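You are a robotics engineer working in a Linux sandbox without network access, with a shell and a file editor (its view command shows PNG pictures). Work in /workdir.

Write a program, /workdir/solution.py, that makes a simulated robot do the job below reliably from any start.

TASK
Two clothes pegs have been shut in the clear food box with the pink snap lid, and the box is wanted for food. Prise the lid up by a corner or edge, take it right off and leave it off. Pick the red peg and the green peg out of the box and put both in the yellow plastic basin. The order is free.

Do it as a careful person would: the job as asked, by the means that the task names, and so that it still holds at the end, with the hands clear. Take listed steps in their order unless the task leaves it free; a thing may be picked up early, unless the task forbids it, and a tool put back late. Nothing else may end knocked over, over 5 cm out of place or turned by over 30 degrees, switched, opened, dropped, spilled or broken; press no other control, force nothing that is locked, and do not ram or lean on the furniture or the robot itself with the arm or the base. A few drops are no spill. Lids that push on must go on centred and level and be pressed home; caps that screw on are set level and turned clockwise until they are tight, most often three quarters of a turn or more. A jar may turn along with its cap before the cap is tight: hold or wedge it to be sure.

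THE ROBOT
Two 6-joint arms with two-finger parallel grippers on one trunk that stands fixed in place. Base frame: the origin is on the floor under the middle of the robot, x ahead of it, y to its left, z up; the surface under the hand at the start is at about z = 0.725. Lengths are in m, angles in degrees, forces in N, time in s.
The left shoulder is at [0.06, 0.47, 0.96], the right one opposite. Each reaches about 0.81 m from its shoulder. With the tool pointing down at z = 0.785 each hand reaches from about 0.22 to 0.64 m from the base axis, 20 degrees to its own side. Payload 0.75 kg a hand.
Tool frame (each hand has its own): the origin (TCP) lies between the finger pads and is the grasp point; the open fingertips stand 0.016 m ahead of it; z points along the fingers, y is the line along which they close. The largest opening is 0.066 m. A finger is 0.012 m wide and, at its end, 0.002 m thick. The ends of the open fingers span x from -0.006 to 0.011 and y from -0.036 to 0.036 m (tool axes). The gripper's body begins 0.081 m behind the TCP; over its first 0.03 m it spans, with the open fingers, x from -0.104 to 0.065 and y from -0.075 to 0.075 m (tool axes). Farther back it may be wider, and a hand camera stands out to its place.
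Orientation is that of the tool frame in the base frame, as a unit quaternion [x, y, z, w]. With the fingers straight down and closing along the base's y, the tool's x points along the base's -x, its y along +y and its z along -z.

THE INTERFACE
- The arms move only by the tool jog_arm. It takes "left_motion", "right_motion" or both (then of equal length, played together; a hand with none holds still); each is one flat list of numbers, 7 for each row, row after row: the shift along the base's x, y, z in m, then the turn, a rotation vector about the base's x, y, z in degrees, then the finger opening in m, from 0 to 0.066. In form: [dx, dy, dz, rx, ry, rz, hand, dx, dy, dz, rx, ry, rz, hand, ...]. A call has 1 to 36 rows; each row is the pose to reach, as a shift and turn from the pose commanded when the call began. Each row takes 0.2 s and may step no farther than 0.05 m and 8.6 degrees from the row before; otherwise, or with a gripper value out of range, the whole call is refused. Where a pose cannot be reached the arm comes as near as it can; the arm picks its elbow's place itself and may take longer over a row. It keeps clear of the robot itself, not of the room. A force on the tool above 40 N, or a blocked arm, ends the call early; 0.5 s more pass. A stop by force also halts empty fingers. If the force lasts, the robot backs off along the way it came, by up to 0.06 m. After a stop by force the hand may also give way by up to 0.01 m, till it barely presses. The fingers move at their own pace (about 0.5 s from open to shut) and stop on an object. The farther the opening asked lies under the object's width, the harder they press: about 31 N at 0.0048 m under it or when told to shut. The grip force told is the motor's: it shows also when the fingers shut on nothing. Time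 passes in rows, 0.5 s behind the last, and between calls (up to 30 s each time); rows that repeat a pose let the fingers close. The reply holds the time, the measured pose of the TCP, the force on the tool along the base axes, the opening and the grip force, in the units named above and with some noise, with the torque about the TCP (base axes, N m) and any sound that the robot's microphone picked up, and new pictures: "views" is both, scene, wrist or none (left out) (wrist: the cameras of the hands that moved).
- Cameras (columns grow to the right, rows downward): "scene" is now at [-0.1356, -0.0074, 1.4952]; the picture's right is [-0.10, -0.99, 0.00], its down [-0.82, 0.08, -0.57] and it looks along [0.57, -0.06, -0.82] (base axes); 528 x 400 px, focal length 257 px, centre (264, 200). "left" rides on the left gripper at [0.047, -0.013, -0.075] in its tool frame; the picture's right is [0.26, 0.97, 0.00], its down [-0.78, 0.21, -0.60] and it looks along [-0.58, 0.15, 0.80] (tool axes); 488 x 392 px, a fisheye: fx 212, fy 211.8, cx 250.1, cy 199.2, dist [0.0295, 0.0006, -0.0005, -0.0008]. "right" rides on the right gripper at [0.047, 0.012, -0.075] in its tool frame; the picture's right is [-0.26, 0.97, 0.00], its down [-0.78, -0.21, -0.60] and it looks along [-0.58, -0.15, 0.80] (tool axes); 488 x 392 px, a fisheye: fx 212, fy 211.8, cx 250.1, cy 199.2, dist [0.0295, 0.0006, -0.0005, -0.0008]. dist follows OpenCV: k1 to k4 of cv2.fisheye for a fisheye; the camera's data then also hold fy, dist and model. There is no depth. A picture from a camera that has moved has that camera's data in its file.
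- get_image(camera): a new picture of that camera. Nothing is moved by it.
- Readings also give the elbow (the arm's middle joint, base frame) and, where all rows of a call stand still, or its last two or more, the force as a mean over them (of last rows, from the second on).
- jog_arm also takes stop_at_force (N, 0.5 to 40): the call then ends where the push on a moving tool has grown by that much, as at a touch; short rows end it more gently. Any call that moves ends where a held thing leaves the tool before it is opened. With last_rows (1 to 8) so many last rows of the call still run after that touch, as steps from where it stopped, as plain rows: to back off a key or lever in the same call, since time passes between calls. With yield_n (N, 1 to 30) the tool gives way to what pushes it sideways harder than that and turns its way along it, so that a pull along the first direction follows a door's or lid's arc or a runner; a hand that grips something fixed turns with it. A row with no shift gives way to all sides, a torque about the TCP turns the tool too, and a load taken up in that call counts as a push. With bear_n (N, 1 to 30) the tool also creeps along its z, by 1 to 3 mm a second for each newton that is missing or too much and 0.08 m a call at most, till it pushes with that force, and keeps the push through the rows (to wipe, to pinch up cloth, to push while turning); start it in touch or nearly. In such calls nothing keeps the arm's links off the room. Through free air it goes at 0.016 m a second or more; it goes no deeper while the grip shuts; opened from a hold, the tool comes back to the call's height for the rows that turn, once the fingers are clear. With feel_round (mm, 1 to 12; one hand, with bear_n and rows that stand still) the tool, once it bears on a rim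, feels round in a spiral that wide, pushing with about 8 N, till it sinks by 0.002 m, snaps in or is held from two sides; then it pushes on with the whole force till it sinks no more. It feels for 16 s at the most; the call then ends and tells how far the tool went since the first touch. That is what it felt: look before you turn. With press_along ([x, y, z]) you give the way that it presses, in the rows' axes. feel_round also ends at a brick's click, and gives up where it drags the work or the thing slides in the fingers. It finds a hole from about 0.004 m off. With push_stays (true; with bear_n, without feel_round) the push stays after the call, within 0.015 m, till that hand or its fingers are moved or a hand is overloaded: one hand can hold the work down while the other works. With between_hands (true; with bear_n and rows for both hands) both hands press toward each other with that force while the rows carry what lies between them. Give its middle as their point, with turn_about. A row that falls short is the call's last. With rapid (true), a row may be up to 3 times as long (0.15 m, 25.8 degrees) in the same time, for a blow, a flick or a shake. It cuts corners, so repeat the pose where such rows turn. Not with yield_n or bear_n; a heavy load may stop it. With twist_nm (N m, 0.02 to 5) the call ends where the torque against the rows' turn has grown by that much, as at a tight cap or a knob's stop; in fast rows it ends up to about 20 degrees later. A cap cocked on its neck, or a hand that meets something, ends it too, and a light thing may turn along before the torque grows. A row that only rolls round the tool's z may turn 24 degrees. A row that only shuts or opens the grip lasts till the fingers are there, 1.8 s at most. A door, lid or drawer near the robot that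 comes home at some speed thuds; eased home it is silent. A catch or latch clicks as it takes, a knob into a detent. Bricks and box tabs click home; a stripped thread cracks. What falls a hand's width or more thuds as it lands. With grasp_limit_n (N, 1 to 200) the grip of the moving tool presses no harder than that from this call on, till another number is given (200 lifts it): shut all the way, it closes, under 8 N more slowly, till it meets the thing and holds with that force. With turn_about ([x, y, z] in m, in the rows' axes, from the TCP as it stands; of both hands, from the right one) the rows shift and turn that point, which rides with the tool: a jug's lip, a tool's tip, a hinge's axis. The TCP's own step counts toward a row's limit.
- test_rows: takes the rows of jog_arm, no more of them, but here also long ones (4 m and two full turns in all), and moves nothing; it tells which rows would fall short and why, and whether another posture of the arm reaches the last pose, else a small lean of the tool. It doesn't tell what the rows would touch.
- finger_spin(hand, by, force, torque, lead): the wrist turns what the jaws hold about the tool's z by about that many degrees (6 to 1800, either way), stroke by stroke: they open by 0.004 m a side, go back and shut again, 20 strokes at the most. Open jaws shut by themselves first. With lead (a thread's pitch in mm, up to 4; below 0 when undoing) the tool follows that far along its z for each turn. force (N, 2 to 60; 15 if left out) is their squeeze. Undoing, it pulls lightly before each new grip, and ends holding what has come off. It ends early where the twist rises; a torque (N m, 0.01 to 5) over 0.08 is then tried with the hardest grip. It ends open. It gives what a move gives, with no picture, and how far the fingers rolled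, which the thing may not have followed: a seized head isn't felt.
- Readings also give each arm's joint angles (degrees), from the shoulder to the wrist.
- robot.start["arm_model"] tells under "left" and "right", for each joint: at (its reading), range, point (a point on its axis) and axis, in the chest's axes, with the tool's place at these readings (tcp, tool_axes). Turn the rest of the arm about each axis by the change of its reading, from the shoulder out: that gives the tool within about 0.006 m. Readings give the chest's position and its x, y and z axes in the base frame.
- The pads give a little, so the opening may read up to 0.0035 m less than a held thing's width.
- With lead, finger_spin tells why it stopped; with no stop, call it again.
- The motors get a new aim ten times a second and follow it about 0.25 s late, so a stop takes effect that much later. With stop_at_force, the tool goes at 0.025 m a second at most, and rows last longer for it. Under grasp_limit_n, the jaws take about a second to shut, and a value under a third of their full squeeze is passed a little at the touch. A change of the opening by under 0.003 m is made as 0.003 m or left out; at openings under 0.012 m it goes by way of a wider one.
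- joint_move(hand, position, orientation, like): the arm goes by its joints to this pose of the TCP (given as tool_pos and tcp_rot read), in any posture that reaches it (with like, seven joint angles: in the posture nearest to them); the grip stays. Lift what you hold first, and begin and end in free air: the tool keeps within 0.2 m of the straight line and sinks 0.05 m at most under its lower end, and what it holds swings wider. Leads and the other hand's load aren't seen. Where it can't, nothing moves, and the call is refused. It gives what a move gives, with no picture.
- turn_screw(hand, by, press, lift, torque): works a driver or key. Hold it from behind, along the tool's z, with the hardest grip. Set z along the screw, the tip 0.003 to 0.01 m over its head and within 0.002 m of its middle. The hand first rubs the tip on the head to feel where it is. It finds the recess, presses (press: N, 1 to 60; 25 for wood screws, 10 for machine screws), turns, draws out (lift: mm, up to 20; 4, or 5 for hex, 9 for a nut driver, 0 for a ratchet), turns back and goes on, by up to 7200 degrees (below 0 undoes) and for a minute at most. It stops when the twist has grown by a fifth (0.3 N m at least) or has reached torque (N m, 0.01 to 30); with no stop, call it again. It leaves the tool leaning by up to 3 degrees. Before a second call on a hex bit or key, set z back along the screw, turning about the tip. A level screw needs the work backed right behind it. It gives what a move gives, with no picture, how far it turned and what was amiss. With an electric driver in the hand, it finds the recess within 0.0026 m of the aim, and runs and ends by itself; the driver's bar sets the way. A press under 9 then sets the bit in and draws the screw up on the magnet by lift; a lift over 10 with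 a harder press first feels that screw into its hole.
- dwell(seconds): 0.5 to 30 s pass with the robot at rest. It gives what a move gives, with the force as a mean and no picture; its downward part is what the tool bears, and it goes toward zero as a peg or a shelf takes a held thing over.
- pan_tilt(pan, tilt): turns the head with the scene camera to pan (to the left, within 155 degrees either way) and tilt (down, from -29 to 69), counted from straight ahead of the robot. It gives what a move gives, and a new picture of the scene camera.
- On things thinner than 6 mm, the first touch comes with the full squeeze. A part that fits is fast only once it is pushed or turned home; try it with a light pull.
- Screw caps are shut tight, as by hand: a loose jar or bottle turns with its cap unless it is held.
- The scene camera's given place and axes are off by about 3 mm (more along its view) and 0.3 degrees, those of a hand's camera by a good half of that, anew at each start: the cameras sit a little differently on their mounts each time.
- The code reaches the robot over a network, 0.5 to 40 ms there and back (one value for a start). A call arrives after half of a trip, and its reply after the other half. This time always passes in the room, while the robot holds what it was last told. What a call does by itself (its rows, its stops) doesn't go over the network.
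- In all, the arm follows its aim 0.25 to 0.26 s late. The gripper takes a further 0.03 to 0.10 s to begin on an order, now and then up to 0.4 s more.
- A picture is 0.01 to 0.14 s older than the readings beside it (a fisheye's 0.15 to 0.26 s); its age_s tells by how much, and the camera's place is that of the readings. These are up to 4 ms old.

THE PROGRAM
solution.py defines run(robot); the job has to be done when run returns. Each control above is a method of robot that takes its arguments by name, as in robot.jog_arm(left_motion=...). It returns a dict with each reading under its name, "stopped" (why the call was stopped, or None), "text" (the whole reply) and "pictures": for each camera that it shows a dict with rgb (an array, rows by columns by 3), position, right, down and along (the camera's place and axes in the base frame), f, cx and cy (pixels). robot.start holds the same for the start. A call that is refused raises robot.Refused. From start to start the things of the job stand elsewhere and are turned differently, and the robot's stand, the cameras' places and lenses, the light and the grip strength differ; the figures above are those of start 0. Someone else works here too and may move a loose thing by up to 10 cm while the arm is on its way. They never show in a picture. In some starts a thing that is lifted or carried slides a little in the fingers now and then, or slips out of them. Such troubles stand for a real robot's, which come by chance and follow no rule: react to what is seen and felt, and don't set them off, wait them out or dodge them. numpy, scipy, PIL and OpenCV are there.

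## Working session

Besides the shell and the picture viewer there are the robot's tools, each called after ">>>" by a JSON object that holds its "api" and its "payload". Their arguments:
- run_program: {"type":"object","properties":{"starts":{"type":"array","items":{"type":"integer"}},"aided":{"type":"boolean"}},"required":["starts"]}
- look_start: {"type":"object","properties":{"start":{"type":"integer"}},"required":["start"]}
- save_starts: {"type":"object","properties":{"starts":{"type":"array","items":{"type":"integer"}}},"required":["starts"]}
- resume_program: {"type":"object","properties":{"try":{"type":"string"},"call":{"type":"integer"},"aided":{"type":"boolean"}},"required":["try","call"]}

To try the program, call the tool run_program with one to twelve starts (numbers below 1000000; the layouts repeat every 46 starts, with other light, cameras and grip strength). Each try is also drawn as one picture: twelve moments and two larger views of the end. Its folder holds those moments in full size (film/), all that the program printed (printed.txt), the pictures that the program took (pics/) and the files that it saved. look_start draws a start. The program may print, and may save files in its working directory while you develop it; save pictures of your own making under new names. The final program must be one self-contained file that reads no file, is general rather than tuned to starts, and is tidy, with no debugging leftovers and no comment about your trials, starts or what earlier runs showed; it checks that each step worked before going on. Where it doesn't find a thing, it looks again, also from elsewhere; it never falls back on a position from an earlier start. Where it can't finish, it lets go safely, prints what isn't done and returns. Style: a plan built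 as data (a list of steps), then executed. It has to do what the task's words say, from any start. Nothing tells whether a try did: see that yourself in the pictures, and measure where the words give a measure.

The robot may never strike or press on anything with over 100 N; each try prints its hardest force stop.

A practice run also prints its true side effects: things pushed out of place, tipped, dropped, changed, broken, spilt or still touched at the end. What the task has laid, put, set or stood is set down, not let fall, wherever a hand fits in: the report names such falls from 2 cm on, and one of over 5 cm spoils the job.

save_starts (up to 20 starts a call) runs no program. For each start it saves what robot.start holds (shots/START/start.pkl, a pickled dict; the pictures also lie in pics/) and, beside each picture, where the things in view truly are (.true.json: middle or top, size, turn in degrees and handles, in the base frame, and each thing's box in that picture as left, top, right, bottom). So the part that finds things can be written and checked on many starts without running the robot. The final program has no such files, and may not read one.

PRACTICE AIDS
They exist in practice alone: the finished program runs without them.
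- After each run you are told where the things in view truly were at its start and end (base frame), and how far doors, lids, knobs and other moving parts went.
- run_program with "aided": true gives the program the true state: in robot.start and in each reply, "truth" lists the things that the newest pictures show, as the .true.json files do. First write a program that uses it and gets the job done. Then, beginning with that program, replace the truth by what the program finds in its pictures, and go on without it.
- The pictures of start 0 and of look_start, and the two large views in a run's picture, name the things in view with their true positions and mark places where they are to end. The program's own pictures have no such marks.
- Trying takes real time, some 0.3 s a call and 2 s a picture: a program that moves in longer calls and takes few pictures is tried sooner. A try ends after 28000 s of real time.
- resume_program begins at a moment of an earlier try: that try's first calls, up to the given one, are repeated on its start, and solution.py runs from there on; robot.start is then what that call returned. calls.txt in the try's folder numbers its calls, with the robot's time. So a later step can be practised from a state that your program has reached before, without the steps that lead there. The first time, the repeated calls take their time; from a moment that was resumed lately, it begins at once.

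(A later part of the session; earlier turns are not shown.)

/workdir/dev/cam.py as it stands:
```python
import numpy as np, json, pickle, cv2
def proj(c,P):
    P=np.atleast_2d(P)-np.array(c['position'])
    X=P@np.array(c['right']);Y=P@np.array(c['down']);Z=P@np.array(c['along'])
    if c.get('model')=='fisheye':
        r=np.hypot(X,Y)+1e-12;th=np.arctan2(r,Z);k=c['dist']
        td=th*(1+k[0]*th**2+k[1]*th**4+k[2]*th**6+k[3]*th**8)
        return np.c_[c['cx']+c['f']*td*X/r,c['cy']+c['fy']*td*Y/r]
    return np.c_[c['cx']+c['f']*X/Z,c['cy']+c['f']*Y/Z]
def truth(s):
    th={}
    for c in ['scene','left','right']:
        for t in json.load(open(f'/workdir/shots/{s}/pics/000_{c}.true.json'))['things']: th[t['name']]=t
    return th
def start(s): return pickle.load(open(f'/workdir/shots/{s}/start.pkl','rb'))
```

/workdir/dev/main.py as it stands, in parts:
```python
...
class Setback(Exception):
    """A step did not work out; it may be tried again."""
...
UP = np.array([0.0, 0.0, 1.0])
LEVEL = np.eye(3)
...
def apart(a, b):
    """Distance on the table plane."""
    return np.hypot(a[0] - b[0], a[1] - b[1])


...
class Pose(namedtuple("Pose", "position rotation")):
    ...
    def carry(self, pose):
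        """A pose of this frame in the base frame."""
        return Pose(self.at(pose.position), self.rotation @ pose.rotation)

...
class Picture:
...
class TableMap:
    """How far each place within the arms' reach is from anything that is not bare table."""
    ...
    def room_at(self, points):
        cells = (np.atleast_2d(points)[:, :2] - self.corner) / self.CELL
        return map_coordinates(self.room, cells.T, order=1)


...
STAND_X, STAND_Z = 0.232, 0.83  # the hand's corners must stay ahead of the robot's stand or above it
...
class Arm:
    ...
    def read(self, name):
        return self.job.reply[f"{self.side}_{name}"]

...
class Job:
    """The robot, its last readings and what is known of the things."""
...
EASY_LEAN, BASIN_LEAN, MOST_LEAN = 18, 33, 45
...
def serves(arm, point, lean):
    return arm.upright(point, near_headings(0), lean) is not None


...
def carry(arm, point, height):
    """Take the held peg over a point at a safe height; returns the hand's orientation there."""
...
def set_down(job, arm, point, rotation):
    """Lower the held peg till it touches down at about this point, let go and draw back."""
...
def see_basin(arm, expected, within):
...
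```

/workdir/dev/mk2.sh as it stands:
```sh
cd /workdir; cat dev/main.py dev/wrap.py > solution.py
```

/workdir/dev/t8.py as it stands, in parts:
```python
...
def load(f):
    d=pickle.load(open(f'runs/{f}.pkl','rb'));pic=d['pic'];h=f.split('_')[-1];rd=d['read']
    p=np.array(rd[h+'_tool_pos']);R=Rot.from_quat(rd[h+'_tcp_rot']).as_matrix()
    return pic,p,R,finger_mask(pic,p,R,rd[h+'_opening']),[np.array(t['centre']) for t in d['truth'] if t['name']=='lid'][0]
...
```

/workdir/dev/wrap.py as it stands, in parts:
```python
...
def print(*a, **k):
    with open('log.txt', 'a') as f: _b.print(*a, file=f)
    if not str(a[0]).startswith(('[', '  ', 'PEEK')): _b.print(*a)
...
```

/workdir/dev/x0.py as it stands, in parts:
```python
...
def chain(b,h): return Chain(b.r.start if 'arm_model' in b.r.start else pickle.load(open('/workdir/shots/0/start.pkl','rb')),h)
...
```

```bash
cd /workdir && sed -n 420,840p dev/main.py
```

```text
def raised(tool, height):
    return Pose(tool.position + height * UP, tool.rotation)


def hover(tool, height):
    """A tool pose drawn back along the fingers."""
    return Pose(tool.at([0, 0, -height]), tool.rotation)


class Arm:
    def __init__(self, job, side):
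        self.job, self.side = job, side
        self.chain = Chain(job.robot.start, side)
        self.opening = WIDEST
        self.play = Chain.PLAY.mean(axis=0)
        self.load = None  # the name of what the fingers hold
        self.held = None  # the pose of a held peg in the tool frame
        self.sag = 0.012  # how much higher the fingertips read than they are
        self.mirror = np.array([1, np.sign(self.chain.shoulder[1]), 1])
        self.rest = self.chain.shoulder + self.mirror * [0.26, 0.1, 0.03]

    def read(self, name):
        return self.job.reply[f"{self.side}_{name}"]

    @property
    def tool(self):
        return Pose(np.array(self.read("tool_pos")), Rotation.from_quat(self.read("tcp_rot")).as_matrix())

    @property
    def tip(self):
        return self.tool.at(TIP)

    @property
    def angles(self):
        return np.array(self.read("joint angles"))[Chain.JOINTS]

    @property
    def efforts(self):
        """The joints' torques beyond those that bear the arm."""
        return -self.chain.levers(self.angles) @ np.r_[self.read("wrist_force"), self.read("torque")]

    def can_reach(self, *tools, bend=1):
        x, _, z = np.vstack([tool.at(HAND_CORNERS) for tool in tools]).T
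        clear = ((x > STAND_X) | (z > STAND_Z)).all()
        return clear and all(self.chain.posture(tool, bend) is not None for tool in tools)

    def command(self, control, aimed, **arguments):
        """Make a call that aims the first three joints at these angles, and note how far they trail."""
        self.play = Chain.PLAY[1] * [0, 1, 0]  # as it is left if the call ends in a stop
        self.job.call(control, **arguments)
        self.play = np.clip(aimed - self.chain.arm_angles(self.tool), *Chain.PLAY)

    def motion(self, moves):
        return {f"{self.side}_motion": np.ravel([[*move, self.opening] for move in moves]).tolist()}

    def play_rows(self, moves, aimed):
        self.command("jog_arm", aimed, **self.motion(moves))

    def jog(self, move, pace=0.035, hold=0, uptake=1):
        """Shift and turn the command, after taking up the play of the joints that have to reverse."""
        start, end = self.tool, self.tool.moved(move)
        change = self.chain.arm_angles(end) - self.chain.arm_angles(start)
        play = self.play + uptake * np.select([change < -0.12, change > 0.12], Chain.PLAY - self.play)
        first, last = (start.move_to(self.chain.swung(tool, play - self.play)) for tool in (start, end))
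        count = int(min(32, 1 + max(np.linalg.norm(move[:3]) / pace, np.linalg.norm(move[3:]) / 7)))
        self.play_rows([*np.linspace(first, last, count + 1), *[last] * hold], self.chain.arm_angles(end) + play)

    def reach(self, tool, tries=1, near=0.0015, **style):
        """Command what is missing to the pose, again and again: the soft joints stop short of a command."""
        for _ in range(tries):
            self.jog(self.tool.move_to(tool), **style)
            if np.linalg.norm(tool.at(TIP) - self.tip) < near:
                break

    def slide(self, shift, **style):
        self.reach(Pose(self.tool.position + shift, self.tool.rotation), **style)

    def sink(self, tool):
        """Lower the hand to a pose, at last in small steps, till it touches down; tells whether it did."""
        self.reach(raised(tool, 0.009), pace=0.006)
        lags = [0]
        while self.tool.position[2] > tool.position[2] - 0.03:
            goal = self.tool.position[2] - 0.004
            self.slide(-0.004 * UP)
            lags.append(self.tool.position[2] - goal)
            if sum(lags[-2:]) > 0.005:
                self.slide(sum(lags[-3:]) * UP, uptake=0.3)  # eases the pressure without lifting
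                return True
        return False

    def rise(self, height):
        """Leave a touch straight upward, so that nothing is dragged along, then draw back along the fingers."""
        self.slide(0.025 * UP, tries=2, near=0.012, pace=0.008)
        self.reach(hover(self.tool, height - 0.025), tries=2, near=0.015, pace=0.015)

    def overhead(self, tool, bend):
        """A pose at the clear height over this one, drawn in as far as the arm's length asks."""
        inward = unit((self.chain.shoulder - tool.position) * [1, 1, 0])
        high = raised(tool, max(0, CLEAR_Z - tool.position[2]))
        poses = [Pose(high.position + draw * inward, tool.rotation) for draw in np.arange(0, 0.13, 0.02)]
        return next((pose for pose in poses if self.can_reach(pose, bend=bend)), poses[0])

    def swing(self, tool, bend):
        posture = self.chain.posture(tool, bend)
        if posture is None:
            raise Setback(f"the {self.side} arm does not reach there")
        self.command("joint_move", posture[:3], hand=self.side, position=tool.position.tolist(),
                     orientation=Rotation.from_matrix(tool.rotation).as_quat().tolist(),
                     like=np.insert(posture, 2, 0).tolist())

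    def travel(self, tool, bend=1):
        """Go to a pose in free air by way of the clear height, in two legs if there is no direct way."""
        if self.tool.position[2] < CLEAR_Z - 0.03:
            self.reach(self.overhead(self.tool, np.sign(self.angles[4])))
        high = self.overhead(tool, bend)
        try:
            self.swing(high, bend)
        except Refusal:
            halfway = np.r_[(self.tool.position + high.position)[:2] / 2, CLEAR_Z + 0.04]
            self.swing(Pose(halfway, aim(bearing(halfway - self.chain.shoulder), 60)), 1)
            self.swing(high, bend)
        self.reach(tool, tries=2, near=0.008)

    def park(self):
        if apart(self.tool.position, self.rest) > 0.05:
            self.travel(Pose(self.rest, aim(0, 90)))

    def grip(self, opening):
        self.opening = opening
        self.jog(STILL, hold=2)

    def holds(self, least, most):
        return self.opening == 0 and least < self.read("opening") < most

    def upright(self, point, headings, most_lean):
        """An orientation with the fingers down on a point, at the first heading that the wrist can roll to.

        The hand leans toward the shoulder as far as it takes to keep the elbow bent:
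        in a stretched arm the joints' friction reads as a large force.  It leans less to its sides,
        so that both fingertips come down.
        """
        for heading in headings:
            away = (point - self.chain.shoulder) @ turn(heading * UP) * [1, 0.5, 0]
            for lean in [*range(BEST_LEAN, most_lean + 1, 3), *range(BEST_LEAN - 3, -7, -3)]:
                tool = tool_pose(point, turn(heading * UP) @ turn(lean * unit(np.cross(away, UP))) @ aim(0, 90))
                posture = self.chain.posture(tool, 1)
                if (posture is not None and posture[2] > 72 - 0.6 * lean and abs(posture[5] - self.angles[5]) < 170
                        and self.can_reach(hover(tool, -0.02), hover(tool, 0.12))):
                    return tool.rotation
        return None

    def look(self):
        self.jog(STILL)
        picture = self.job.picture("get_image", self.side, camera=self.side)
        finger = FINGER + [0, self.read("opening") / 2, 0]
        picture.hide([self.tool.at(finger * [1, side, 1]) for side in (-1, 1)])
        if self.load in PEGS:
            picture.hide([self.tool.at(self.held.at(np.vstack(PEG_BODIES)))])
        return picture


# ----------------------------------------------------------------------- job

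HEAD_VIEWS = [(8, 52), (-20, 48), (30, 48), (0, 64)]  # pan and tilt
HEAD_SPREAD = (30, 30, 4, 3, 3, 15)  # how far off a guess may be, in millimetres and degrees
LOOSE_SPREAD = (50, 50, 40, 10, 10, 30)
HAND_SPREAD = (30, 30, 30, 6, 6, 10)
CLOSE_SPREAD = (8, 8, 8, 2, 2, 4)
BASIN_SPREAD = (30, 30, 20, 2, 2, 1)
PEG_SPREAD = (30, 30, 30, 1.5, 1.5, 30)


class Job:
    """The robot, its last readings and what is known of the things."""

    def __init__(self, robot):
        self.robot, self.reply = robot, robot.start
        self.gains = {name: white_balance(data["rgb"]) for name, data in robot.start["pictures"].items()}
        self.arms = self.left, self.right = Arm(self, "left"), Arm(self, "right")
        self.box = self.lid = self.basin = self.table = None
        self.lid_state = "shut"  # then "loose", then "lifted"
        self.prise_count = 0
        self.handled = False  # whether the hands have been at the box since the last survey
        self.upset = STILL.copy()  # how far they have moved it in all
        self.pegs = {}  # where each was last seen or let go
        self.missed = {colour: [] for colour in PEGS}  # places where it has since been sought in vain

    def send(self, control, **arguments):
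        """Make a call and listen for the lid."""
        try:
            reply = getattr(self.robot, control)(**arguments)
        except self.robot.Refused as refusal:
            raise Refusal(f"{control} was refused: {refusal}") from None
        heard = str(reply.get("heard"))
        if self.lid_state == "shut" and "pop" in heard:
            self.lid_state = "loose"
        elif "snap" in heard and (self.lid_state == "loose" or self.left.load == "lid"):
            self.lid_state = "shut"
        return reply

    def call(self, control, **arguments):
        self.reply = self.send(control, **arguments)
        if self.reply["stopped"]:
            raise Setback(self.reply["stopped"])

    def picture(self, control, name, **arguments):
        return Picture(self.send(control, **arguments)["pictures"][name], self.gains[name])

    def head_views(self):
        for arm in self.arms:
            arm.park()
        for pan, tilt in HEAD_VIEWS:
            yield self.picture("pan_tilt", "scene", pan=pan, tilt=tilt)

    def jog_both(self, aims, changes):
        """Change the aims of the joints of both arms at once."""
        left, right = (arm.motion([arm.chain.move(angles, share * change) for share in (0.35, 0.7, 1, 1, 1)])
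                       for arm, angles, change in zip(self.arms, aims, changes))
        self.call("jog_arm", **left, **right)


def survey(job):
    """Find the lid, the basin and the bare table with the head camera."""
    middle = np.array([0.5, 0.0, 0.0])
    on_box = job.lid_state != "lifted"
    height, spread = (LID_Z, HEAD_SPREAD) if on_box else (BASIN_RIM_Z, LOOSE_SPREAD)
    lid = basin = None
    for picture in job.head_views():
        basin = basin or find(picture, BASIN, Pose(middle + BASIN_RIM_Z * UP, LEVEL), HEAD_SPREAD, 0.6)
        lid = lid or find(picture, LID, Pose(middle + height * UP, LEVEL), spread, 0.9)
        if basin and lid:
            if on_box:
                job.upset += job.box.move_to(lid.levelled()) if job.handled else STILL
                job.box, job.handled = lid.levelled(), False
            job.lid, job.basin, job.table = lid, basin, TableMap(picture, job.box.position)
            return
    raise Setback("the lid and the basin are not both in sight")


# ------------------------------------------------------------------- the lid
# Places are given in the lid's frame, whose y axis runs along the box toward the left hand.
# They are those of the left hand; the right hand takes their mirror image.

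# A way to hold the hand, the point of the fingers that is aimed, and the bend of the wrist.
Touch = namedtuple("Touch", "rotation tip bend", defaults=(TIP, 1))


def backing(slant, pitch):
    """The wide open hand with the edge of its lower pad flat against the end wall."""
    fingers = aim(slant - 90, pitch)[:, 2]
    rotation = frame(fingers, np.cross(fingers, [0, 1, 0]))
    return Touch(rotation, np.array([0.004, -WIDEST / 2 * np.sign(rotation[2, 1]), 0.016]))


def prising(slant, pitch):
    """The hand with the corner of its lower pad on the end wall; the fingers' shells would slide there."""
    fingers = aim(slant - 90, pitch)[:, 2]
    rotation = frame(fingers, np.array([0, 1, -0.1])) @ turn(-3 * UP)
    return Touch(rotation, np.array([-0.001, 0, 0.016]), -1)


BACKINGS = [backing(slant, pitch) for pitch in (36, 32, 28) for slant in (10, 0, 20, 30, 40)]
BACK_PATH = [(-0.02, 0.12, 0.07), (0, 0.10, 0.01), (0, 0.086, -0.027), (0, 0.0735, -0.027)]
PRISES = [prising(slant, 14) for slant in (32, 25, 18, 40, 48)]
PRISE_PATH = [(-0.01, 0.14, 0.075), (0, 0.11, 0.048), (0.003, 0.094, -0.017), (0.003, 0.0755, -0.017)]
PINCHES = [Touch(aim(-90, 10, roll)) for roll in (90, 270)]
PINCH_PATH = [(0, 0.13, 0.06), (0, 0.10, 0.004), (0, 0.071, 0.004)]
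WALLS = (0.060, 0.078)  # how far the long walls and the end walls are from the middle
LATER_SHOVE = np.array([0.008, -0.014, 0])  # taking the lid and the pegs moves the light box by about this much
CLAMP_FORCE = 26
CLAMP_SHARES = np.array([[1, 1, 0.9, 1, 1, 1], [1, 1.2, 0.65, 1, 1, 1]])  # of the joints' loads; friction bears the rest
LAY_PATH = [(0.06, 22), (0.04, 30), (0.022, 38), (0.012, 44)]  # height of the fingertips, pitch


class Route(namedtuple("Route", "arm touch path")):
    """The places that a hand passes on its way to the box."""

    def pose(self, lid, stage):
        mirror = self.arm.mirror
        rotation = lid.rotation @ (self.touch.rotation * np.outer(mirror, mirror))
        return tool_pose(lid.at(mirror * self.path[stage]), rotation, mirror * self.touch.tip)

    def begin(self, lid, opening):
        self.arm.opening = opening
        self.arm.travel(self.pose(lid, 0), self.touch.bend)


def route_to(arm, lid, touches, path):
    """The route with the first of the touches that the arm reaches, or None."""
    for touch in touches:
        route = Route(arm, touch, path)
        poses = [route.pose(lid, stage) for stage in range(len(path))]
        if arm.can_reach(arm.overhead(poses[0], touch.bend), *poses, bend=touch.bend):
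            return route
    return None


def need_route(arm, lid, touches, path):
    route = route_to(arm, lid, touches, path)
    if route is None:
        raise Setback(f"the {arm.side} hand does not reach the box")
    return route


def see_lid(arm, expected, spread, within):
    lid = find(arm.look(), LID, expected, spread, within)
    if lid is None:
        raise Setback(f"the {arm.side} hand does not see the lid where it was")
    return lid


def squared(job, lid):
    """A pose of the lid, turned back toward the way the box stood before the hands turned it."""
    return Pose(lid.position, turn(-np.clip(job.upset[5], -15, 15) * UP) @ lid.rotation)


def shift_box(job, shift):
    """Push the box by about this much in its own axes, with the two left fingertips apart so that it goes square."""
    left, axis = job.left, np.argmax(np.abs(shift[:2]))
    length, way = abs(shift[axis]), np.sign(shift[axis]) * LEVEL[axis]
    course = way + np.clip(shift / length - way, -0.2, 0.2) * [1, 1, 0]
    wall = -WALLS[axis] * course
    path = [wall - 0.036 * way + 0.05 * UP, wall - 0.026 * way - 0.03 * UP, wall + length * course - 0.03 * UP]
    touches = [Touch(aim(bearing(way), pitch, roll)) for roll in (180, 0) for pitch in (55, 62, 48, 68)]
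    push = need_route(left, squared(job, job.lid), touches, path)
    push.begin(squared(job, job.lid), 0.036)
    lid = squared(job, see_lid(left, job.lid, HAND_SPREAD, 0.05))
    job.handled = True
    left.reach(push.pose(lid, 1), tries=3, near=0.003, pace=0.015)
    left.reach(push.pose(lid, 2), tries=2, near=0.003, pace=0.005)
    left.slide(-0.015 * lid.rotation @ way)
    left.reach(hover(left.tool, 0.05))
    survey(job)


def prise_routes(job, lid):
    """Routes of the prising and the backing hand, for each way round that is in reach and clear of the basin."""
    ways = [(route_to(priser, lid, PRISES, PRISE_PATH), route_to(backer, lid, BACKINGS, BACK_PATH))
            for priser, backer in (job.arms, job.arms[::-1])]
    return [(prise, back) for prise, back in ways if prise and back
            and apart(prise.pose(lid, 2).at([0, 0, -0.1]), job.basin.position) > 0.14]


def bring_in_reach(job):
    """Push the box toward the right hand if that cannot get to it.

    Before a long push it is drawn in, which keeps the left hand clear of what the box stands on.
    """
    for _ in range(4):
        distance = next((distance for distance in np.arange(0, 0.2, 0.005)
                         if prise_routes(job, Pose(job.lid.at([0, -distance, 0]), job.lid.rotation))), None)
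        if distance is None:
            break
        if distance == 0:
            return
        if distance > 0.02 and job.upset[:3] @ job.box.rotation[:, 0] > -0.01:
            shift_box(job, -np.clip(0.55 * distance, 0.02, 0.033) * LEVEL[0])
        else:
            shift_box(job, -(distance + 0.013) * LEVEL[1])
    raise Setback("the box is out of the right hand's reach")


def squeeze(job):
    """The force between the hands along the box, from the efforts of the turrets, which rub least."""
    levers = [-arm.mirror[1] * arm.chain.levers(arm.angles)[0, :2] for arm in job.arms]
    return np.linalg.solve(levers, [arm.efforts[0] for arm in job.arms]) @ job.box.rotation[:2, 1]


def clamp_box(job):
    """Press the hands toward each other; returns the joints' aims and the changes that end the pressure.

    The turrets make up the force and keep the hands from sliding along the walls.  In the right arm,
    which is the more stretched, every move jolts the force reading, so the left one finishes alone.
    """
    def span():
        return job.box.local(job.left.tip) - job.box.local(job.right.tip)

    first_span, last = span(), 0
    aims = first_aims = np.array([arm.angles + np.r_[arm.play, 0, 0, 0] for arm in job.arms])
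    for stage, force in enumerate(CLAMP_FORCE * np.array([0.15, 0.4, 0.7, 1, 1, 1, 1])):
        slip, gap, _ = span() - first_span
        lack = force - squeeze(job)
        if abs(slip) > 0.018 or gap < -0.016 or (stage == 6 and lack > force / 2):
            job.jog_both(aims, first_aims - aims)
            raise Setback("the box does not stay between the hands")
        if force == last and lack < 1.5:
            break
        changes = np.zeros((2, 6))
        for arm, shares, change in zip(job.arms, CLAMP_SHARES, changes):
            levers = arm.chain.levers(arm.angles)[:, :3] @ job.box.rotation[:, 1]
            torques = -arm.mirror[1] * levers * shares
            if force > last:
                wanted = np.r_[lack * torques[0], (force - last) * torques[1:]]
                wanted[1:3] += (last * torques - arm.efforts)[1:3] / (stage + 1.5)
                wanted[0] -= 0.35 * slip / levers[0] * Chain.STIFFNESS[0]
            else:
                wanted = 1.5 * lack * torques * (arm is job.left)
            change[:] = np.degrees(wanted / Chain.STIFFNESS)
        job.jog_both(aims, changes)
        aims, last = aims + changes, force
    return aims, first_aims - aims


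def prise_lid(job):
    """Clamp the box endwise between the hands and spread the fingers of one under the lid's edge.

    The lower finger holds the wall down while the upper one lifts the lid.
    """
    if job.lid_state != "shut":
        return
    bring_in_reach(job)
    ways = prise_routes(job, job.lid)
    prise, back = ways[job.prise_count // 2 % len(ways)]
    prise.begin(job.lid, 0.008)
    back.begin(job.lid, WIDEST)

    lid = see_lid(back.arm, job.lid, HAND_SPREAD, 0.05)
    back.arm.reach(back.pose(lid, 1), tries=2, near=0.005)
    lid = see_lid(back.arm, lid, CLOSE_SPREAD, 0.02)
    job.handled = True
```

```bash
cd /workdir && sed -n 840,1260p dev/main.py; cat dev/t39.py
```

```text
    job.handled = True
    for stage in (2, 3):
        back.arm.reach(back.pose(lid, stage), tries=2, near=0.003, pace=0.012)

    lid = see_lid(prise.arm, job.lid, HAND_SPREAD, 0.05)
    prise.arm.reach(prise.pose(lid, 1), tries=3, near=0.002, pace=0.012)
    lid = see_lid(prise.arm, lid, HAND_SPREAD, 0.02)
    lid = raised(lid, -0.003 * (job.prise_count % 2))
    job.prise_count += 1
    for stage in (2, 3):
        prise.arm.reach(prise.pose(lid, stage), tries=3, near=0.002, pace=0.012)

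    release = clamp_box(job)
    for opening in (0.022, 0.032, 0.044):
        if job.lid_state == "shut":
            prise.arm.grip(opening)
    prise.arm.grip(prise.arm.opening + 0.007)  # a lid that has only just let go would snap back
    job.jog_both(*release)
    outward = prise.arm.mirror[1] * job.box.rotation[:, 1]
    back.arm.slide(-0.015 * outward, tries=2, near=0.005, pace=0.008)
    prise.arm.grip(0.008)  # lowers the lid and draws the fingertip out of its groove
    prise.arm.slide(0.03 * outward, tries=2, near=0.005, pace=0.008)
    back.arm.reach(hover(back.arm.tool, 0.05), tries=2, near=0.015, pace=0.015)
    survey(job)
    if job.lid_state == "shut":
        raise Setback("the lid did not pop")


def return_box(job):
    for _ in range(2):
        back = -job.upset[:3] @ squared(job, job.box).rotation - LATER_SHOVE
        if np.linalg.norm(back[:2]) > 0.036 or abs(job.upset[5]) > 22:
            shift_box(job, back * max(1, 0.015 / np.linalg.norm(back[:2])))


def lay_poses(place, roll):
    """Tool poses that lay a lid, held by its end, down on the table at a level pose."""
    return [tool_pose(place.at([0, 0.07, height]), place.rotation @ aim(-90, pitch, roll))
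            for height, pitch in LAY_PATH]


def lid_place(job, roll):
    """The nearest stretch of bare table that has room for the lid and the hand behind it."""
    footprint = np.vstack([ring(0.058, 0.08, 0, 5), [(0, y, 0) for y in np.arange(-0.06, 0.17, 0.02)]])
    places = [Pose(np.array([job.box.position[0] + x, job.box.position[1] + y, TABLE_Z]), turn(heading * UP))
              for x in np.arange(-0.14, 0.15, 0.02) for y in np.arange(0.2, 0.45, 0.02) for heading in (0, 25)]

    def cost(place):
        room = min(job.table.room_at(place.at(footprint)).min(), 0.03)
        return apart(place.position, job.box.position) + 0.002 * place.heading - 10 * room

    for place in sorted(places, key=cost):
        if job.left.can_reach(*lay_poses(raised(place, job.left.sag), roll)):
            return raised(place, job.left.sag)
    raise Setback("there is no place for the lid")


def lay_lid(job):
    """Set the held lid's far end on the table, then ease the grip and tip the hand out from under it."""
    left = job.left
    roll = 90 if left.tool.rotation[2, 1] > 0 else 270
    place = lid_place(job, roll)
    first, *rest = lay_poses(place, roll)
    left.reach(raised(first, max(0.05, left.tip[2] - first.at(TIP)[2])), pace=0.025)
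    left.reach(first, tries=3, near=0.003, pace=0.012)
    left.load = None
    left.grip(0.016)
    for pose in rest:
        left.reach(pose, pace=0.006)
    left.grip(0.026)
    left.slide(0.03 * place.rotation[:, 1] + 0.006 * UP, pace=0.008)


def lift_lid(job):
    """Pinch the loose lid by its end and lift it clear of the box."""
    left = job.left
    pinch = need_route(left, job.lid, PINCHES, PINCH_PATH)
    pinch.begin(job.lid, 0.032)
    lid = see_lid(left, job.lid, HAND_SPREAD, 0.05)
    if job.lid_state == "loose":
        left.sag = lid.position[2] - LID_Z - 0.002
    left.reach(pinch.pose(lid, 1), tries=3, near=0.002, pace=0.02)
    lid = see_lid(left, lid, CLOSE_SPREAD, 0.02)
    left.reach(pinch.pose(lid, 2), tries=3, near=0.002, pace=0.006)
    left.grip(0)
    if job.lid_state == "shut" or not left.holds(0.004, 0.016):
        left.grip(0.032)
        raise Setback("the fingers did not get the loose lid")
    left.load, job.lid_state = "lid", "lifted"
    left.slide(0.06 * UP, tries=2, near=0.01, pace=0.01)


def lid_is_off(job):
    x, y, _ = np.abs(job.box.local(job.lid.position))
    return job.lid_state == "lifted" and (x > 0.13 or y > 0.17 or job.lid.position[2] < BOX_FLOOR_Z + 0.01)


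def remove_lid(job):
    if not job.left.load:
        if lid_is_off(job):
            return
        prise_lid(job)
        return_box(job)
        lift_lid(job)
    lay_lid(job)
    survey(job)
    if not lid_is_off(job):
        raise Setback("the lid is still at the box")


# ------------------------------------------------------------------ the pegs

EASY_LEAN, BASIN_LEAN, MOST_LEAN = 18, 33, 45


def near_headings(heading):
    return [heading + change for change in (0, 30, -30, 60, -60, 90, -90)]


def box_floor(job):
    return job.box.position + (BOX_FLOOR_Z - LID_Z) * UP


def basin_floor(basin):
    return basin.position - BASIN_DEPTH * UP


def serves(arm, point, lean):
    return arm.upright(point, near_headings(0), lean) is not None


def nearest_arm(job, point):
    return min(job.arms, key=lambda arm: apart(arm.chain.shoulder, point))


def patches(picture, colour, z, near):
    """Rough poses of the patches of a peg's colour that are no larger than a peg, the nearest first."""
    found = []
    for blob in picture.blobs(PEGS[colour], least=3 if picture.fisheye is None else 25):
        points = picture.on_level(np.argwhere(blob)[:, ::-1], z)
        if np.ptp(points, axis=0).max() < 0.1:
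            found.append(blob_poses(picture, PEGS[colour], blob, z)[0])
    return sorted(found, key=lambda peg: apart(peg.position, near))


def expect_peg(job, colour):
    """Where to look for a peg: where it last was or, failing that, where the head camera sees its colour."""
    in_box = Pose(box_floor(job) + PEG_HEIGHT / 2 * UP, job.box.rotation)
    last, missed = job.pegs.get(colour, in_box), job.missed[colour]
    if not missed:
        return last

    def untried(places):
        return [place for place in places if apart(place.position, last.position) < 0.5
                and all(apart(place.position, other) > 0.04 for other in missed)]

    for picture in job.head_views():
        for place in untried(patches(picture, colour, TABLE_Z + 0.025, last.position)):
            return place
    return (untried([Pose(basin_floor(job.basin), LEVEL), in_box]) + [last])[0]


def go_over(job, arm, point, heading, height):
    """Send a free hand to look down on a point, with the other one out of its way."""
    for other in job.arms:
        if other is not arm:
            other.park()
    rotation = arm.upright(point, near_headings((heading + 90) % 180 - 90), MOST_LEAN)
    if rotation is None:
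        raise Setback(f"the {arm.side} hand does not reach there")
    arm.travel(hover(tool_pose(point, rotation), height))


def grasp_pose(arm, peg, other):
    """Fingers across the peg between its spring and its nose, where they best clear the other peg."""
    def clearance(offset):
        if other is None:
            return 0
        fingers = peg.at([(offset + x, y, 0) for x in (-0.009, 0, 0.009) for y in (-0.014, 0.014)])
        limbs = other.at([(x, side * (0.005 - min(x, 0) / 5), 0)
                          for x in np.linspace(-0.031, 0.031, 21) for side in (-1, 1)])
        return min(0.006, min(apart(finger, limb) for finger in fingers for limb in limbs))

    offset = max((0.007, 0.01, 0.013, 0.016, 0.019), key=clearance)
    point = peg.levelled().at([offset, 0, -PEG_HEIGHT / 2])
    headings = sorted((peg.heading, peg.heading + 180), key=lambda h: -aim(h, 90)[:, 0] @ arm.tool.rotation[:, 0])
    rotation = arm.upright(point, headings, MOST_LEAN)
    if rotation is None:
        raise Setback(f"the {arm.side} hand does not reach the peg")
    return tool_pose(point, rotation)


def pick_peg(job, arm, colour, expected):
    """Come down on a peg in stages, looking anew at each, pinch it and lift it."""
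    other_colour, = set(PEGS) - {colour}
    arm.opening = 0.026
    go_over(job, arm, expected.position, expected.heading, 0.12)
    peg, other = expected, None
    for height, within in ((0.08, 0.2), (0.025, 0.025), (0.025, 0.012)):
        picture = arm.look()
        peg = find(picture, PEGS[colour], peg.levelled(), PEG_SPREAD, within)
        if peg is None:
            job.missed[colour].append(expected.position)
            raise Setback(f"the {arm.side} hand does not see the {colour} peg where it was")
        job.pegs[colour], job.missed[colour] = peg, []
        other = find(picture, PEGS[other_colour], other or peg, PEG_SPREAD, 0.07) or other
        grasp = grasp_pose(arm, peg, other)
        arm.reach(hover(grasp, height), tries=3, near=0.002, pace=0.015)
    arm.sink(grasp)
    arm.grip(0)
    if not arm.holds(0.004, 0.019):
        arm.grip(0.026)
        raise Setback(f"the fingers did not get the {colour} peg")
    arm.load, arm.held = colour, grasp.inverse().carry(peg)
    floor = BOX_FLOOR_Z if apart(peg.position, job.box.position) < 0.13 else TABLE_Z
    arm.sag = np.clip(arm.tip[2] - floor, -0.005, 0.03)
    arm.rise(0.09)


def setting_pose(arm, point, rotation):
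    """The tool pose that has the middle of the held peg over a point, with the fingertips at its height."""
    return tool_pose(point + rotation @ (TIP - arm.held.position) * [1, 1, 0], rotation)


def carry(arm, point, height):
    """Take the held peg over a point at a safe height; returns the hand's orientation there."""
    rotation = arm.upright(point, near_headings(bearing(-arm.tool.rotation[:, 0])), MOST_LEAN)
    if rotation is None:
        raise Setback(f"the {arm.side} hand does not reach the place for the peg")
    above = hover(setting_pose(arm, point, rotation), height)
    safe = max(above.position[2], LID_Z + 0.06)
    if arm.tool.position[2] < safe - 0.02:
        arm.slide((safe - arm.tool.position[2]) * UP)
    arm.reach(Pose(np.r_[above.position[:2], safe], rotation), tries=2, near=0.01, pace=0.025)
    return rotation


def set_down(job, arm, point, rotation):
    """Lower the held peg till it touches down at about this point, let go and draw back."""
    tool = setting_pose(arm, point, rotation)
    for height in (arm.tool.position[2] - tool.position[2], 0.03):
        arm.reach(raised(tool, height), tries=2, near=0.003, pace=0.015)
    if not arm.sink(tool):
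        raise Setback("the peg did not touch down")
    job.pegs[arm.load], arm.load = arm.tool.carry(arm.held), None
    arm.grip(0.024)
    arm.rise(0.06)


def put_on_table(job, arm):
    """Lay the held peg on bare table where both hands reach it."""
    points = job.table.points[::2, ::2].reshape(-1, 3)
    points = points[points[:, 0] > STAND_X + 0.07]
    stretch = np.max([np.linalg.norm((points - other.chain.shoulder)[:, :2], axis=1) for other in job.arms], axis=0)
    crowding = np.maximum(0.07 - job.table.room_at(points), 0)
    crowding += np.maximum(0.2 - np.linalg.norm((points - job.box.position)[:, :2], axis=1), 0)
    spot = points[np.argmin(np.maximum(stretch, 0.58) + 0.05 * stretch + 3 * crowding)] + arm.sag * UP
    set_down(job, arm, spot, carry(arm, spot, 0.1))


def see_basin(arm, expected, within):
    picture = arm.look()
    basin = find(picture, BASIN, expected.levelled(), BASIN_SPREAD, within)
    if basin is None:
        raise Setback(f"the {arm.side} hand does not see the basin where it was")
    floor = basin_floor(basin)
    inside = {colour for colour in PEGS if colour != arm.load
              and any(apart(peg.position, floor) < 0.055 for peg in patches(picture, colour, floor[2] + 0.01, floor))}
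    return basin, inside


def put_in_basin(job, arm):
    colour = arm.load
    carry(arm, basin_floor(job.basin), 0.15)
    basin, _ = see_basin(arm, job.basin, 0.05)
    rotation = carry(arm, basin_floor(basin), 0.12)
    aside = rotation @ [0, 0.011 if colour == "green" else -0.011, 0.02] * [1, 1, 0]  # room for the leaning fingers
    arm.reach(hover(setting_pose(arm, basin_floor(basin) + aside, rotation), 0.08), tries=2, near=0.005, pace=0.02)
    basin, _ = see_basin(arm, basin, 0.025)
    set_down(job, arm, basin_floor(basin) + aside, rotation)
    arm.reach(hover(setting_pose(arm, basin_floor(basin), rotation), 0.11), tries=2, near=0.015)
    if colour not in see_basin(arm, basin, 0.1)[1]:
        raise Setback(f"the {colour} peg is not seen in the basin")


def pegs_in_basin(job):
    arm = nearest_arm(job, job.basin.position)
    arm.opening = WIDEST
    go_over(job, arm, basin_floor(job.basin), 0, 0.13)
    return see_basin(arm, job.basin, 0.05)[1]


def move_peg(job, colour):
    """Take a peg to the basin, handing it on by way of the table if one arm cannot do it all."""
    basin = basin_floor(job.basin)
    for _ in range(3):
        arm = next((arm for arm in job.arms if arm.load == colour), None)
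        if arm is None:
            peg = expect_peg(job, colour)
            if apart(peg.position, basin) < 0.1 and colour in pegs_in_basin(job):
                return
            arm = nearest_arm(job, basin)
            if not serves(arm, peg.position, EASY_LEAN if apart(peg.position, job.box.position) < 0.13 else BASIN_LEAN):
                arm = nearest_arm(job, peg.position)
            pick_peg(job, arm, colour, peg)
        if arm is nearest_arm(job, basin) or serves(arm, basin, BASIN_LEAN):
            put_in_basin(job, arm)
            return
        put_on_table(job, arm)
    raise Setback(f"the {colour} peg did not get to the basin")


def check_pegs(job):
    """Look into the basin once more and fetch a peg that is not there."""
    for colour in set(PEGS) - pegs_in_basin(job):
        move_peg(job, colour)
        raise Setback(f"the {colour} peg had to be fetched again")


# ------------------------------------------------------------------ the plan

def clear_hands(job):
    for arm in job.arms:
        arm.park()


def regroup(job):
    """After a setback: note what was lost, draw the hands back the way they came and take a fresh look."""
    for arm in job.arms:
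        if arm.load and not arm.holds(0.003, 0.02):
            if arm.load in PEGS:
                job.pegs[arm.load] = Pose(np.r_[arm.tip[:2], BOX_FLOOR_Z], LEVEL)
            arm.load = None
        if arm.load == "lid":
            return
        if arm.tip[2] < LID_Z + 0.03:
            arm.reach(hover(arm.tool, 0.05), tries=2, near=0.015, pace=0.015)
    survey(job)


def let_go(job):
    """Set down whatever is still held and draw the hands back."""
    for arm in job.arms:
        if arm.load == "lid":
            lay_lid(job)
        elif arm.load:
            put_on_table(job, arm)
    clear_hands(job)


Step = namedtuple("Step", "title action arguments tries")

PLAN = [
    Step("find the box and the basin", survey, (), 2),
    Step("prise the lid up", prise_lid, (), 7),
    Step("push the box back", return_box, (), 3),
    Step("take the lid off", remove_lid, (), 6),
    Step("put the green peg in the basin", move_peg, ("green",), 8),
    Step("put the red peg in the basin", move_peg, ("red",), 8),
    Step("check the basin", check_pegs, (), 4),
    Step("clear the hands", clear_hands, (), 2),
]
GIVE_UP = Step("let go", let_go, (), 3)


def carry_out(job, step):
    for attempt in range(step.tries):
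        try:
            if attempt:
                regroup(job)
            step.action(job, *step.arguments)
            return True
        except Setback as setback:
            print(f"{step.title}: {setback}")
    return False


def run(robot):
    job = Job(robot)
    for index, step in enumerate(PLAN):
        if not carry_out(job, step):
            carry_out(job, GIVE_UP)
            print("Not done:", "; ".join(step.title for step in PLAN[index:]))
            return
    print("Done: the lid is off and both pegs are in the basin.")
import sys,glob,pickle,numpy as np
sys.path.insert(0,'dev')
from main import *
from cam import truth,start
import cv2
class R: Refused=RuntimeError
r=R(); r.start=start(13); job=Job(r)
seen=set()
for d in sorted(glob.glob('runs/075*')+glob.glob('runs/082*')+glob.glob('runs/070*')):
    P=[pickle.load(open(f,'rb')) for f in sorted(glob.glob(d+'/p??.pkl'))[:18]]
    P=[p for p in P if p['name']=='scene'][-1]
    box=[t for t in P['truth'] if t['name']=='food box']
    if not box: continue
    box=np.array(box[0]['centre'])
    if box[1]>0.2: continue
    pic=Picture(P['pic'],P['gains']); table=TableMap(pic,box)
    points=table.points[::2,::2].reshape(-1,3); points=points[points[:,0]>STAND_X+0.07]
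    stretch=np.max([np.linalg.norm((points-o.chain.shoulder)[:,:2],axis=1) for o in job.arms],axis=0)
    crowd=np.maximum(0.07-table.room_at(points),0)+np.maximum(0.2-np.linalg.norm((points-box)[:,:2],axis=1),0)
    k=np.argmin(np.maximum(stretch,0.58)+0.05*stretch+3*crowd); s=points[k]
    print(d[5:],box[:2],s[:2].round(3),round(stretch[k],3),table.room_at(s).round(3),[next((m for m in range(12,48,3) if serves(a,s,m)),None) for a in job.arms])
    if '082_start151' in d:
        im=cv2.resize(P['pic']['rgb'][130:330,120:420],None,fx=3,fy=3)
        m=cv2.resize((np.clip(table.room/0.1,0,1)*255).astype(np.uint8)[::-1,::-1][:,60:260],(900,600))
        cv2.imwrite('/tmp/a.png',np.hstack([im[...,::-1],np.dstack([m]*3)]))
```

```bash
cd /workdir && python3 - <<'E'
s=open('dev/main.py').read()
old=s[s.index('def put_on_table(job, arm):'):s.index('def see_basin(')]
new='''def table_spot(job, arms):
    """A place of bare table, away from the box, that these arms reach with the least stretch."""
    points = job.table.points[::3, ::3].reshape(-1, 3)
    points = points[points[:, 0] > STAND_X + 0.04]
    stretch = np.max([np.linalg.norm((points - arm.chain.shoulder)[:, :2], axis=1) for arm in arms], axis=0)
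    crowding = np.maximum(0.07 - job.table.room_at(points), 0)
    crowding += np.maximum(0.2 - np.linalg.norm((points - job.box.position)[:, :2], axis=1), 0)
    for point in points[np.argsort(np.maximum(stretch, 0.58) + 0.05 * stretch + 3 * crowding)[:100]]:
        if all(serves(arm, point, BASIN_LEAN) for arm in arms):
            return point
    raise Setback("there is no place on the table for the peg")


def put_on_table(job, arm, arms):
    spot = table_spot(job, arms) + arm.sag * UP
    set_down(job, arm, spot, carry(arm, spot, 0.1))


'''
s=s.replace(old,new)
s=s.replace("        put_on_table(job, arm)\n    raise Setback(f\"the {colour} peg did not get","        put_on_table(job, arm, job.arms)\n    raise Setback(f\"the {colour} peg did not get")
s=s.replace("            put_on_table(job, arm)\n    clear_hands","            put_on_table(job, arm, [arm])\n    clear_hands")
open('dev/main.py','w').write(s)
E
grep -n put_on_table dev/main.py
cat > dev/t40.py <<'E'
import sys,glob,pickle,time,numpy as np
sys.path.insert(0,'dev')
from main import *
from cam import truth,start
class R: Refused=RuntimeError
seen=set()
for d in sorted(glob.glob('runs/0[678]*'),reverse=True):
    S=int(d.split('start')[1])
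    if S%46 in seen: continue
    try:
        P=[pickle.load(open(f,'rb')) for f in sorted(glob.glob(d+'/p??.pkl'))[:18]]
        P=[p for p in P if p['name']=='scene'][-1]
    except Exception as e: continue
    box=[t for t in P['truth'] if t['name']=='food box']
    if not box: continue
    seen.add(S%46)
    r=R(); r.start=start(S%46); job=Job(r)
    box=np.array(box[0]['centre'])
    pic=Picture(P['pic'],P['gains']); job.table=TableMap(pic,box); job.box=Pose(box,LEVEL)
    t=time.time()
    try: s=table_spot(job,job.arms)
    except Setback as e: print(d,e); continue
    t=time.time()-t
    s1=table_spot(job,[job.left])
    print(d[5:],S%46,box[:2],s[:2].round(3),job.table.room_at(s).round(3),round(apart(s,box),3),[next((m for m in range(12,48,3) if serves(a,s,m)),None) for a in job.arms],round(t,2),s1[:2].round(2))
E
python3 dev/t40.py
```

```text
1102:def put_on_table(job, arm, arms):
1155:        put_on_table(job, arm, job.arms)
1193:            put_on_table(job, arm, [arm])
082_start176 38 [0.405 0.25 ] [0.315 0.005] [0.08] 0.261 [12, 12] 0.01 [0.32 0.73]
082_start160 22 [0.475 0.084] [ 0.315 -0.04 ] [0.076] 0.202 [12, 12] 0.01 [0.3  0.53]
082_start159 21 [0.509 0.144] [0.3   0.005] [0.07] 0.251 [12, 12] 0.01 [0.3  0.49]
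082_start158 20 [0.502 0.089] [ 0.36  -0.055] [0.067] 0.202 [18, 12] 0.01 [0.38 0.55]
082_start157 19 [0.405 0.222] [0.315 0.005] [0.075] 0.235 [12, 12] 0.01 [0.5  0.56]
082_start156 18 [0.553 0.084] [ 0.375 -0.01 ] [0.084] 0.201 [12, 12] 0.01 [0.39 0.47]
082_start155 17 [0.537 0.143] [0.36  0.005] [0.07] 0.224 [12, 12] 0.01 [0.36 0.58]
082_start154 16 [0.398 0.13 ] [ 0.315 -0.055] [0.075] 0.203 [12, 12] 0.0 [0.33 0.56]
082_start153 15 [0.446 0.126] [ 0.36  -0.055] [0.072] 0.2 [18, 12] 0.0 [0.39 0.58]
082_start151 13 [0.42  0.036] [ 0.3  -0.13] [0.067] 0.205 [27, 12] 0.0 [0.3  0.47]
080_start266 36 [0.395 0.33 ] [0.315 0.005] [0.079] 0.335 [12, 12] 0.01 [0.3  0.77]
080_start264 34 [0.367 0.33 ] [ 0.3  -0.07] [0.07] 0.406 [15, 12] 0.01 [0.33 0.76]
080_start183 45 [0.449 0.232] [0.33 0.05] [0.039] 0.217 [12, 12] 0.0 [0.39 0.65]
080_start146 8 [0.391 0.293] [ 0.3  -0.07] [0.07] 0.374 [12, 12] 0.01 [0.3  0.49]
075_start258 28 [0.456 0.219] [0.345 0.02 ] [0.06] 0.228 [12, 12] 0.01 [0.29 0.76]
075_start232 2 [0.401 0.106] [ 0.285 -0.055] [0.042] 0.198 [12, 12] 0.01 [0.3  0.55]
075_start152 14 [0.514 0.096] [ 0.36 -0.04] [0.071] 0.205 [15, 12] 0.01 [0.33 0.53]
075_start149 11 [0.406 0.234] [0.315 0.005] [0.07] 0.246 [12, 12] 0.01 [0.35 0.65]
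075_start148 10 [0.526 0.088] [ 0.36  -0.025] [0.07] 0.201 [12, 12] 0.01 [0.39 0.5 ]
074_start274 44 [0.384 0.062] [ 0.33 -0.13] [0.035] 0.199 [30, 12] 0.32 [0.38 0.43]
074_start231 1 [0.405 0.102] [ 0.285 -0.085] [0.065] 0.222 [15, 12] 0.01 [0.3  0.47]
067_start31 31 [0.454 0.212] [0.36  0.005] [0.07] 0.227 [12, 12] 0.01 [0.39 0.47]
066_start23 23 [0.582 0.1  ] [0.36  0.005] [0.075] 0.241 [12, 12] 0.01 [0.38 0.47]
065_start12 12 [0.404 0.244] [0.285 0.065] [0.053] 0.215 [12, 12] 0.01 [0.33 0.47]
065_start0 0 [0.45  0.024] [ 0.33 -0.13] [0.035] 0.195 [30, 12] 0.04 [0.3  0.64]
```

```bash
cd /workdir && sh dev/mk2.sh && cat dev/wrap.py | head -120
```

```text
# ---- development logging
import pickle as _pickle, time as _time
np.set_printoptions(precision=3, suppress=True, linewidth=220)
_find, _call, _picture = find, Job.call, Job.picture
_state = dict(n=0, truth=None)
def _mm(v): return (np.asarray(v) * 1000).round().astype(int).tolist()
def find(picture, shape, guess, spread, within):
    t = _time.process_time(); pose = _find(picture, shape, guess, spread, within)
    _pickle.dump(dict(n=picture.n, shape=shape.name, guess=tuple(guess), spread=spread, within=within, pose=pose and tuple(pose)), open('finds.pkl', 'ab'))
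    print(f"   FIND #{picture.n} {shape.name}", pose and (_mm(pose.position), rotvec_of(pose.rotation).round(1).tolist(), 'moved', _mm(pose.position - guess.position)), round(_time.process_time() - t, 1))
    return pose
def _log_call(self, control, **a):
    try: _call(self, control, **a)
    finally:
        R = self.reply
        for side in ([a['hand']] if 'hand' in a else [k[:-7] for k in a if k.endswith('_motion')]):
            arm = self.left if side == 'left' else self.right
            m = a.get(side + '_motion')
            import inspect
            who = [f.function for f in inspect.stack()[1:9] if f.function not in ('jog', 'play_rows', 'command', 'reach', 'carry_out', 'run', '<genexpr>')][:2]
            print(f"[{R['clock']}] {'<'.join(who)} {side[0]}", 'JM' if m is None else _mm(m[-7:-4]), '->', _mm(arm.tip), 'F', np.round(arm.read('wrist_force')).astype(int).tolist(), arm.read('opening'), 'q', arm.angles.round().astype(int).tolist() if m is None else '', R.get('heard') or '', R['stopped'] or '', *[l[l.find('(row'):][:90] for l in R['text'].splitlines() if 'out of reach' in l])
def _log_picture(self, control, name, **a):
    r = self.send(control, **a); p = Picture(r['pictures'][name], self.gains[name]); _state['n'] += 1; p.n = _state['n']
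    side = name if name != 'scene' else 'left'
    _pickle.dump(dict(pic=r['pictures'][name], gains=self.gains[name], name=name, read={k: v for k, v in self.reply.items() if k not in ('pictures', 'text')}, truth=r.get('truth')), open(f'p{p.n:02d}.pkl', 'wb'))
    T = r.get('truth') or []
    print(f"  PIC #{p.n} {name}", ' | '.join(f"{t['name'].split()[-1]} {_mm(t['centre'])} {t.get('yaw'):.0f} {t.get('tilt')}" for t in T if t['name'] in ('lid', 'food box', 'plastic basin', 'clothes peg')))
    return p
Job.call, Job.picture = _log_call, _log_picture
def peek(job, name='left', tag=''):
    r = job.robot.get_image(camera=name); T = r.get('truth') or []
    print(f"  PEEK {tag}", ' | '.join(f"{t['name'].split()[-1]} {_mm(t['centre'])} {t.get('yaw'):.0f} {t.get('tilt')}" for t in T if t['name'] in ('lid', 'food box')),
          *[f"{a.side[0]} {_mm(a.tip)} F {np.round(a.read('wrist_force')).astype(int).tolist()}" for a in job.arms])
import builtins as _b
def print(*a, **k):
    with open('log.txt', 'a') as f: _b.print(*a, file=f)
    if not str(a[0]).startswith(('[', '  ', 'PEEK')): _b.print(*a)
_MODEL = {'left': {'at': [44.19, 22.69, 0.0, 79.33, 0.0, 78.6, 44.02], 'range': [[-175.0, 175.0], [-104.0, 70.0], [0.0, 0.0], [2.0, 178.0], [-175.0, 175.0], [-105.0, 126.0], [-175.0, 175.0]], 'point': [[0.06, 0.47, -0.048], [0.06, 0.47, 0.0], [0.06, 0.47, 0.0], [0.1824, 0.351, 0.2538], [0.3226, 0.2147, 0.2122], [0.3927, 0.1465, 0.1913], [0.3919, 0.1473, 0.0866]], 'axis': [[0.0, 0.0, -1.0], [0.6971, 0.717, 0.0], [0.0, 0.0, 0.0], [0.6971, 0.717, 0.0], [-0.7013, 0.6818, 0.2082], [0.6971, 0.717, 0.0001], [0.0077, -0.0076, 0.9999]], 'slides': [False, False, False, False, False, False, False], 'tcp': [0.3913, 0.148, -0.0084], 'tool_axes': [[-1.0, 0.0022, 0.007], [0.0023, 1.0, 0.0076], [-0.0069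, 0.0076, -0.9999]]}, 'right': {'at': [41.0, 9.61, 0.0, 89.81, 0.01, 81.16, 40.82], 'range': [[-175.0, 175.0], [-104.0, 70.0], [0.0, 0.0], [2.0, 178.0], [-175.0, 175.0], [-105.0, 126.0], [-175.0, 175.0]], 'point': [[0.06, -0.47, -0.0481], [0.06, -0.47, 0.0], [0.06, -0.47, 0.0], [0.1421, -0.3986, 0.2858], [0.291, -0.2692, 0.2531], [0.3655, -0.2045, 0.2367], [0.3647, -0.2052, 0.132]], 'axis': [[0.0, 0.0, 1.0], [-0.656, 0.7548, 0.0], [0.0, 0.0, 0.0], [-0.656, 0.7548, 0.0], [0.7446, 0.6472, -0.1637], [-0.656, 0.7548, 0.0001], [-0.0078, -0.0066, -0.9999]], 'slides': [False, False, False, False, False, False, False], 'tcp': [0.364, -0.2058, 0.037], 'tool_axes': [[-1.0, -0.0021, 0.007], [-0.0022, 1.0, -0.0066], [-0.007, -0.0066, -1.0]]}}
_init = Job.__init__
def _resume_init(self, robot):
    if 'arm_model' not in robot.start:
        robot.start['arm_model'] = _MODEL
        robot.start.setdefault('chest position', [0, 0, 0.96]); robot.start.setdefault('chest axes', np.eye(3).tolist())
    if len(robot.start.get('pictures') or ()) < 3:
        robot.start['pictures'] = {n: robot.get_image(camera=n)['pictures'][n] for n in ('left', 'right', 'scene')}
    _init(self, robot)
Job.__init__ = _resume_init


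_clamp = clamp_box
def clamp_box(job, *a):
    undo = _clamp(job, *a)
    print('  CLAMP', round(squeeze(job)), [np.round(a.read('wrist_force')).tolist() for a in job.arms])
    return undo
```

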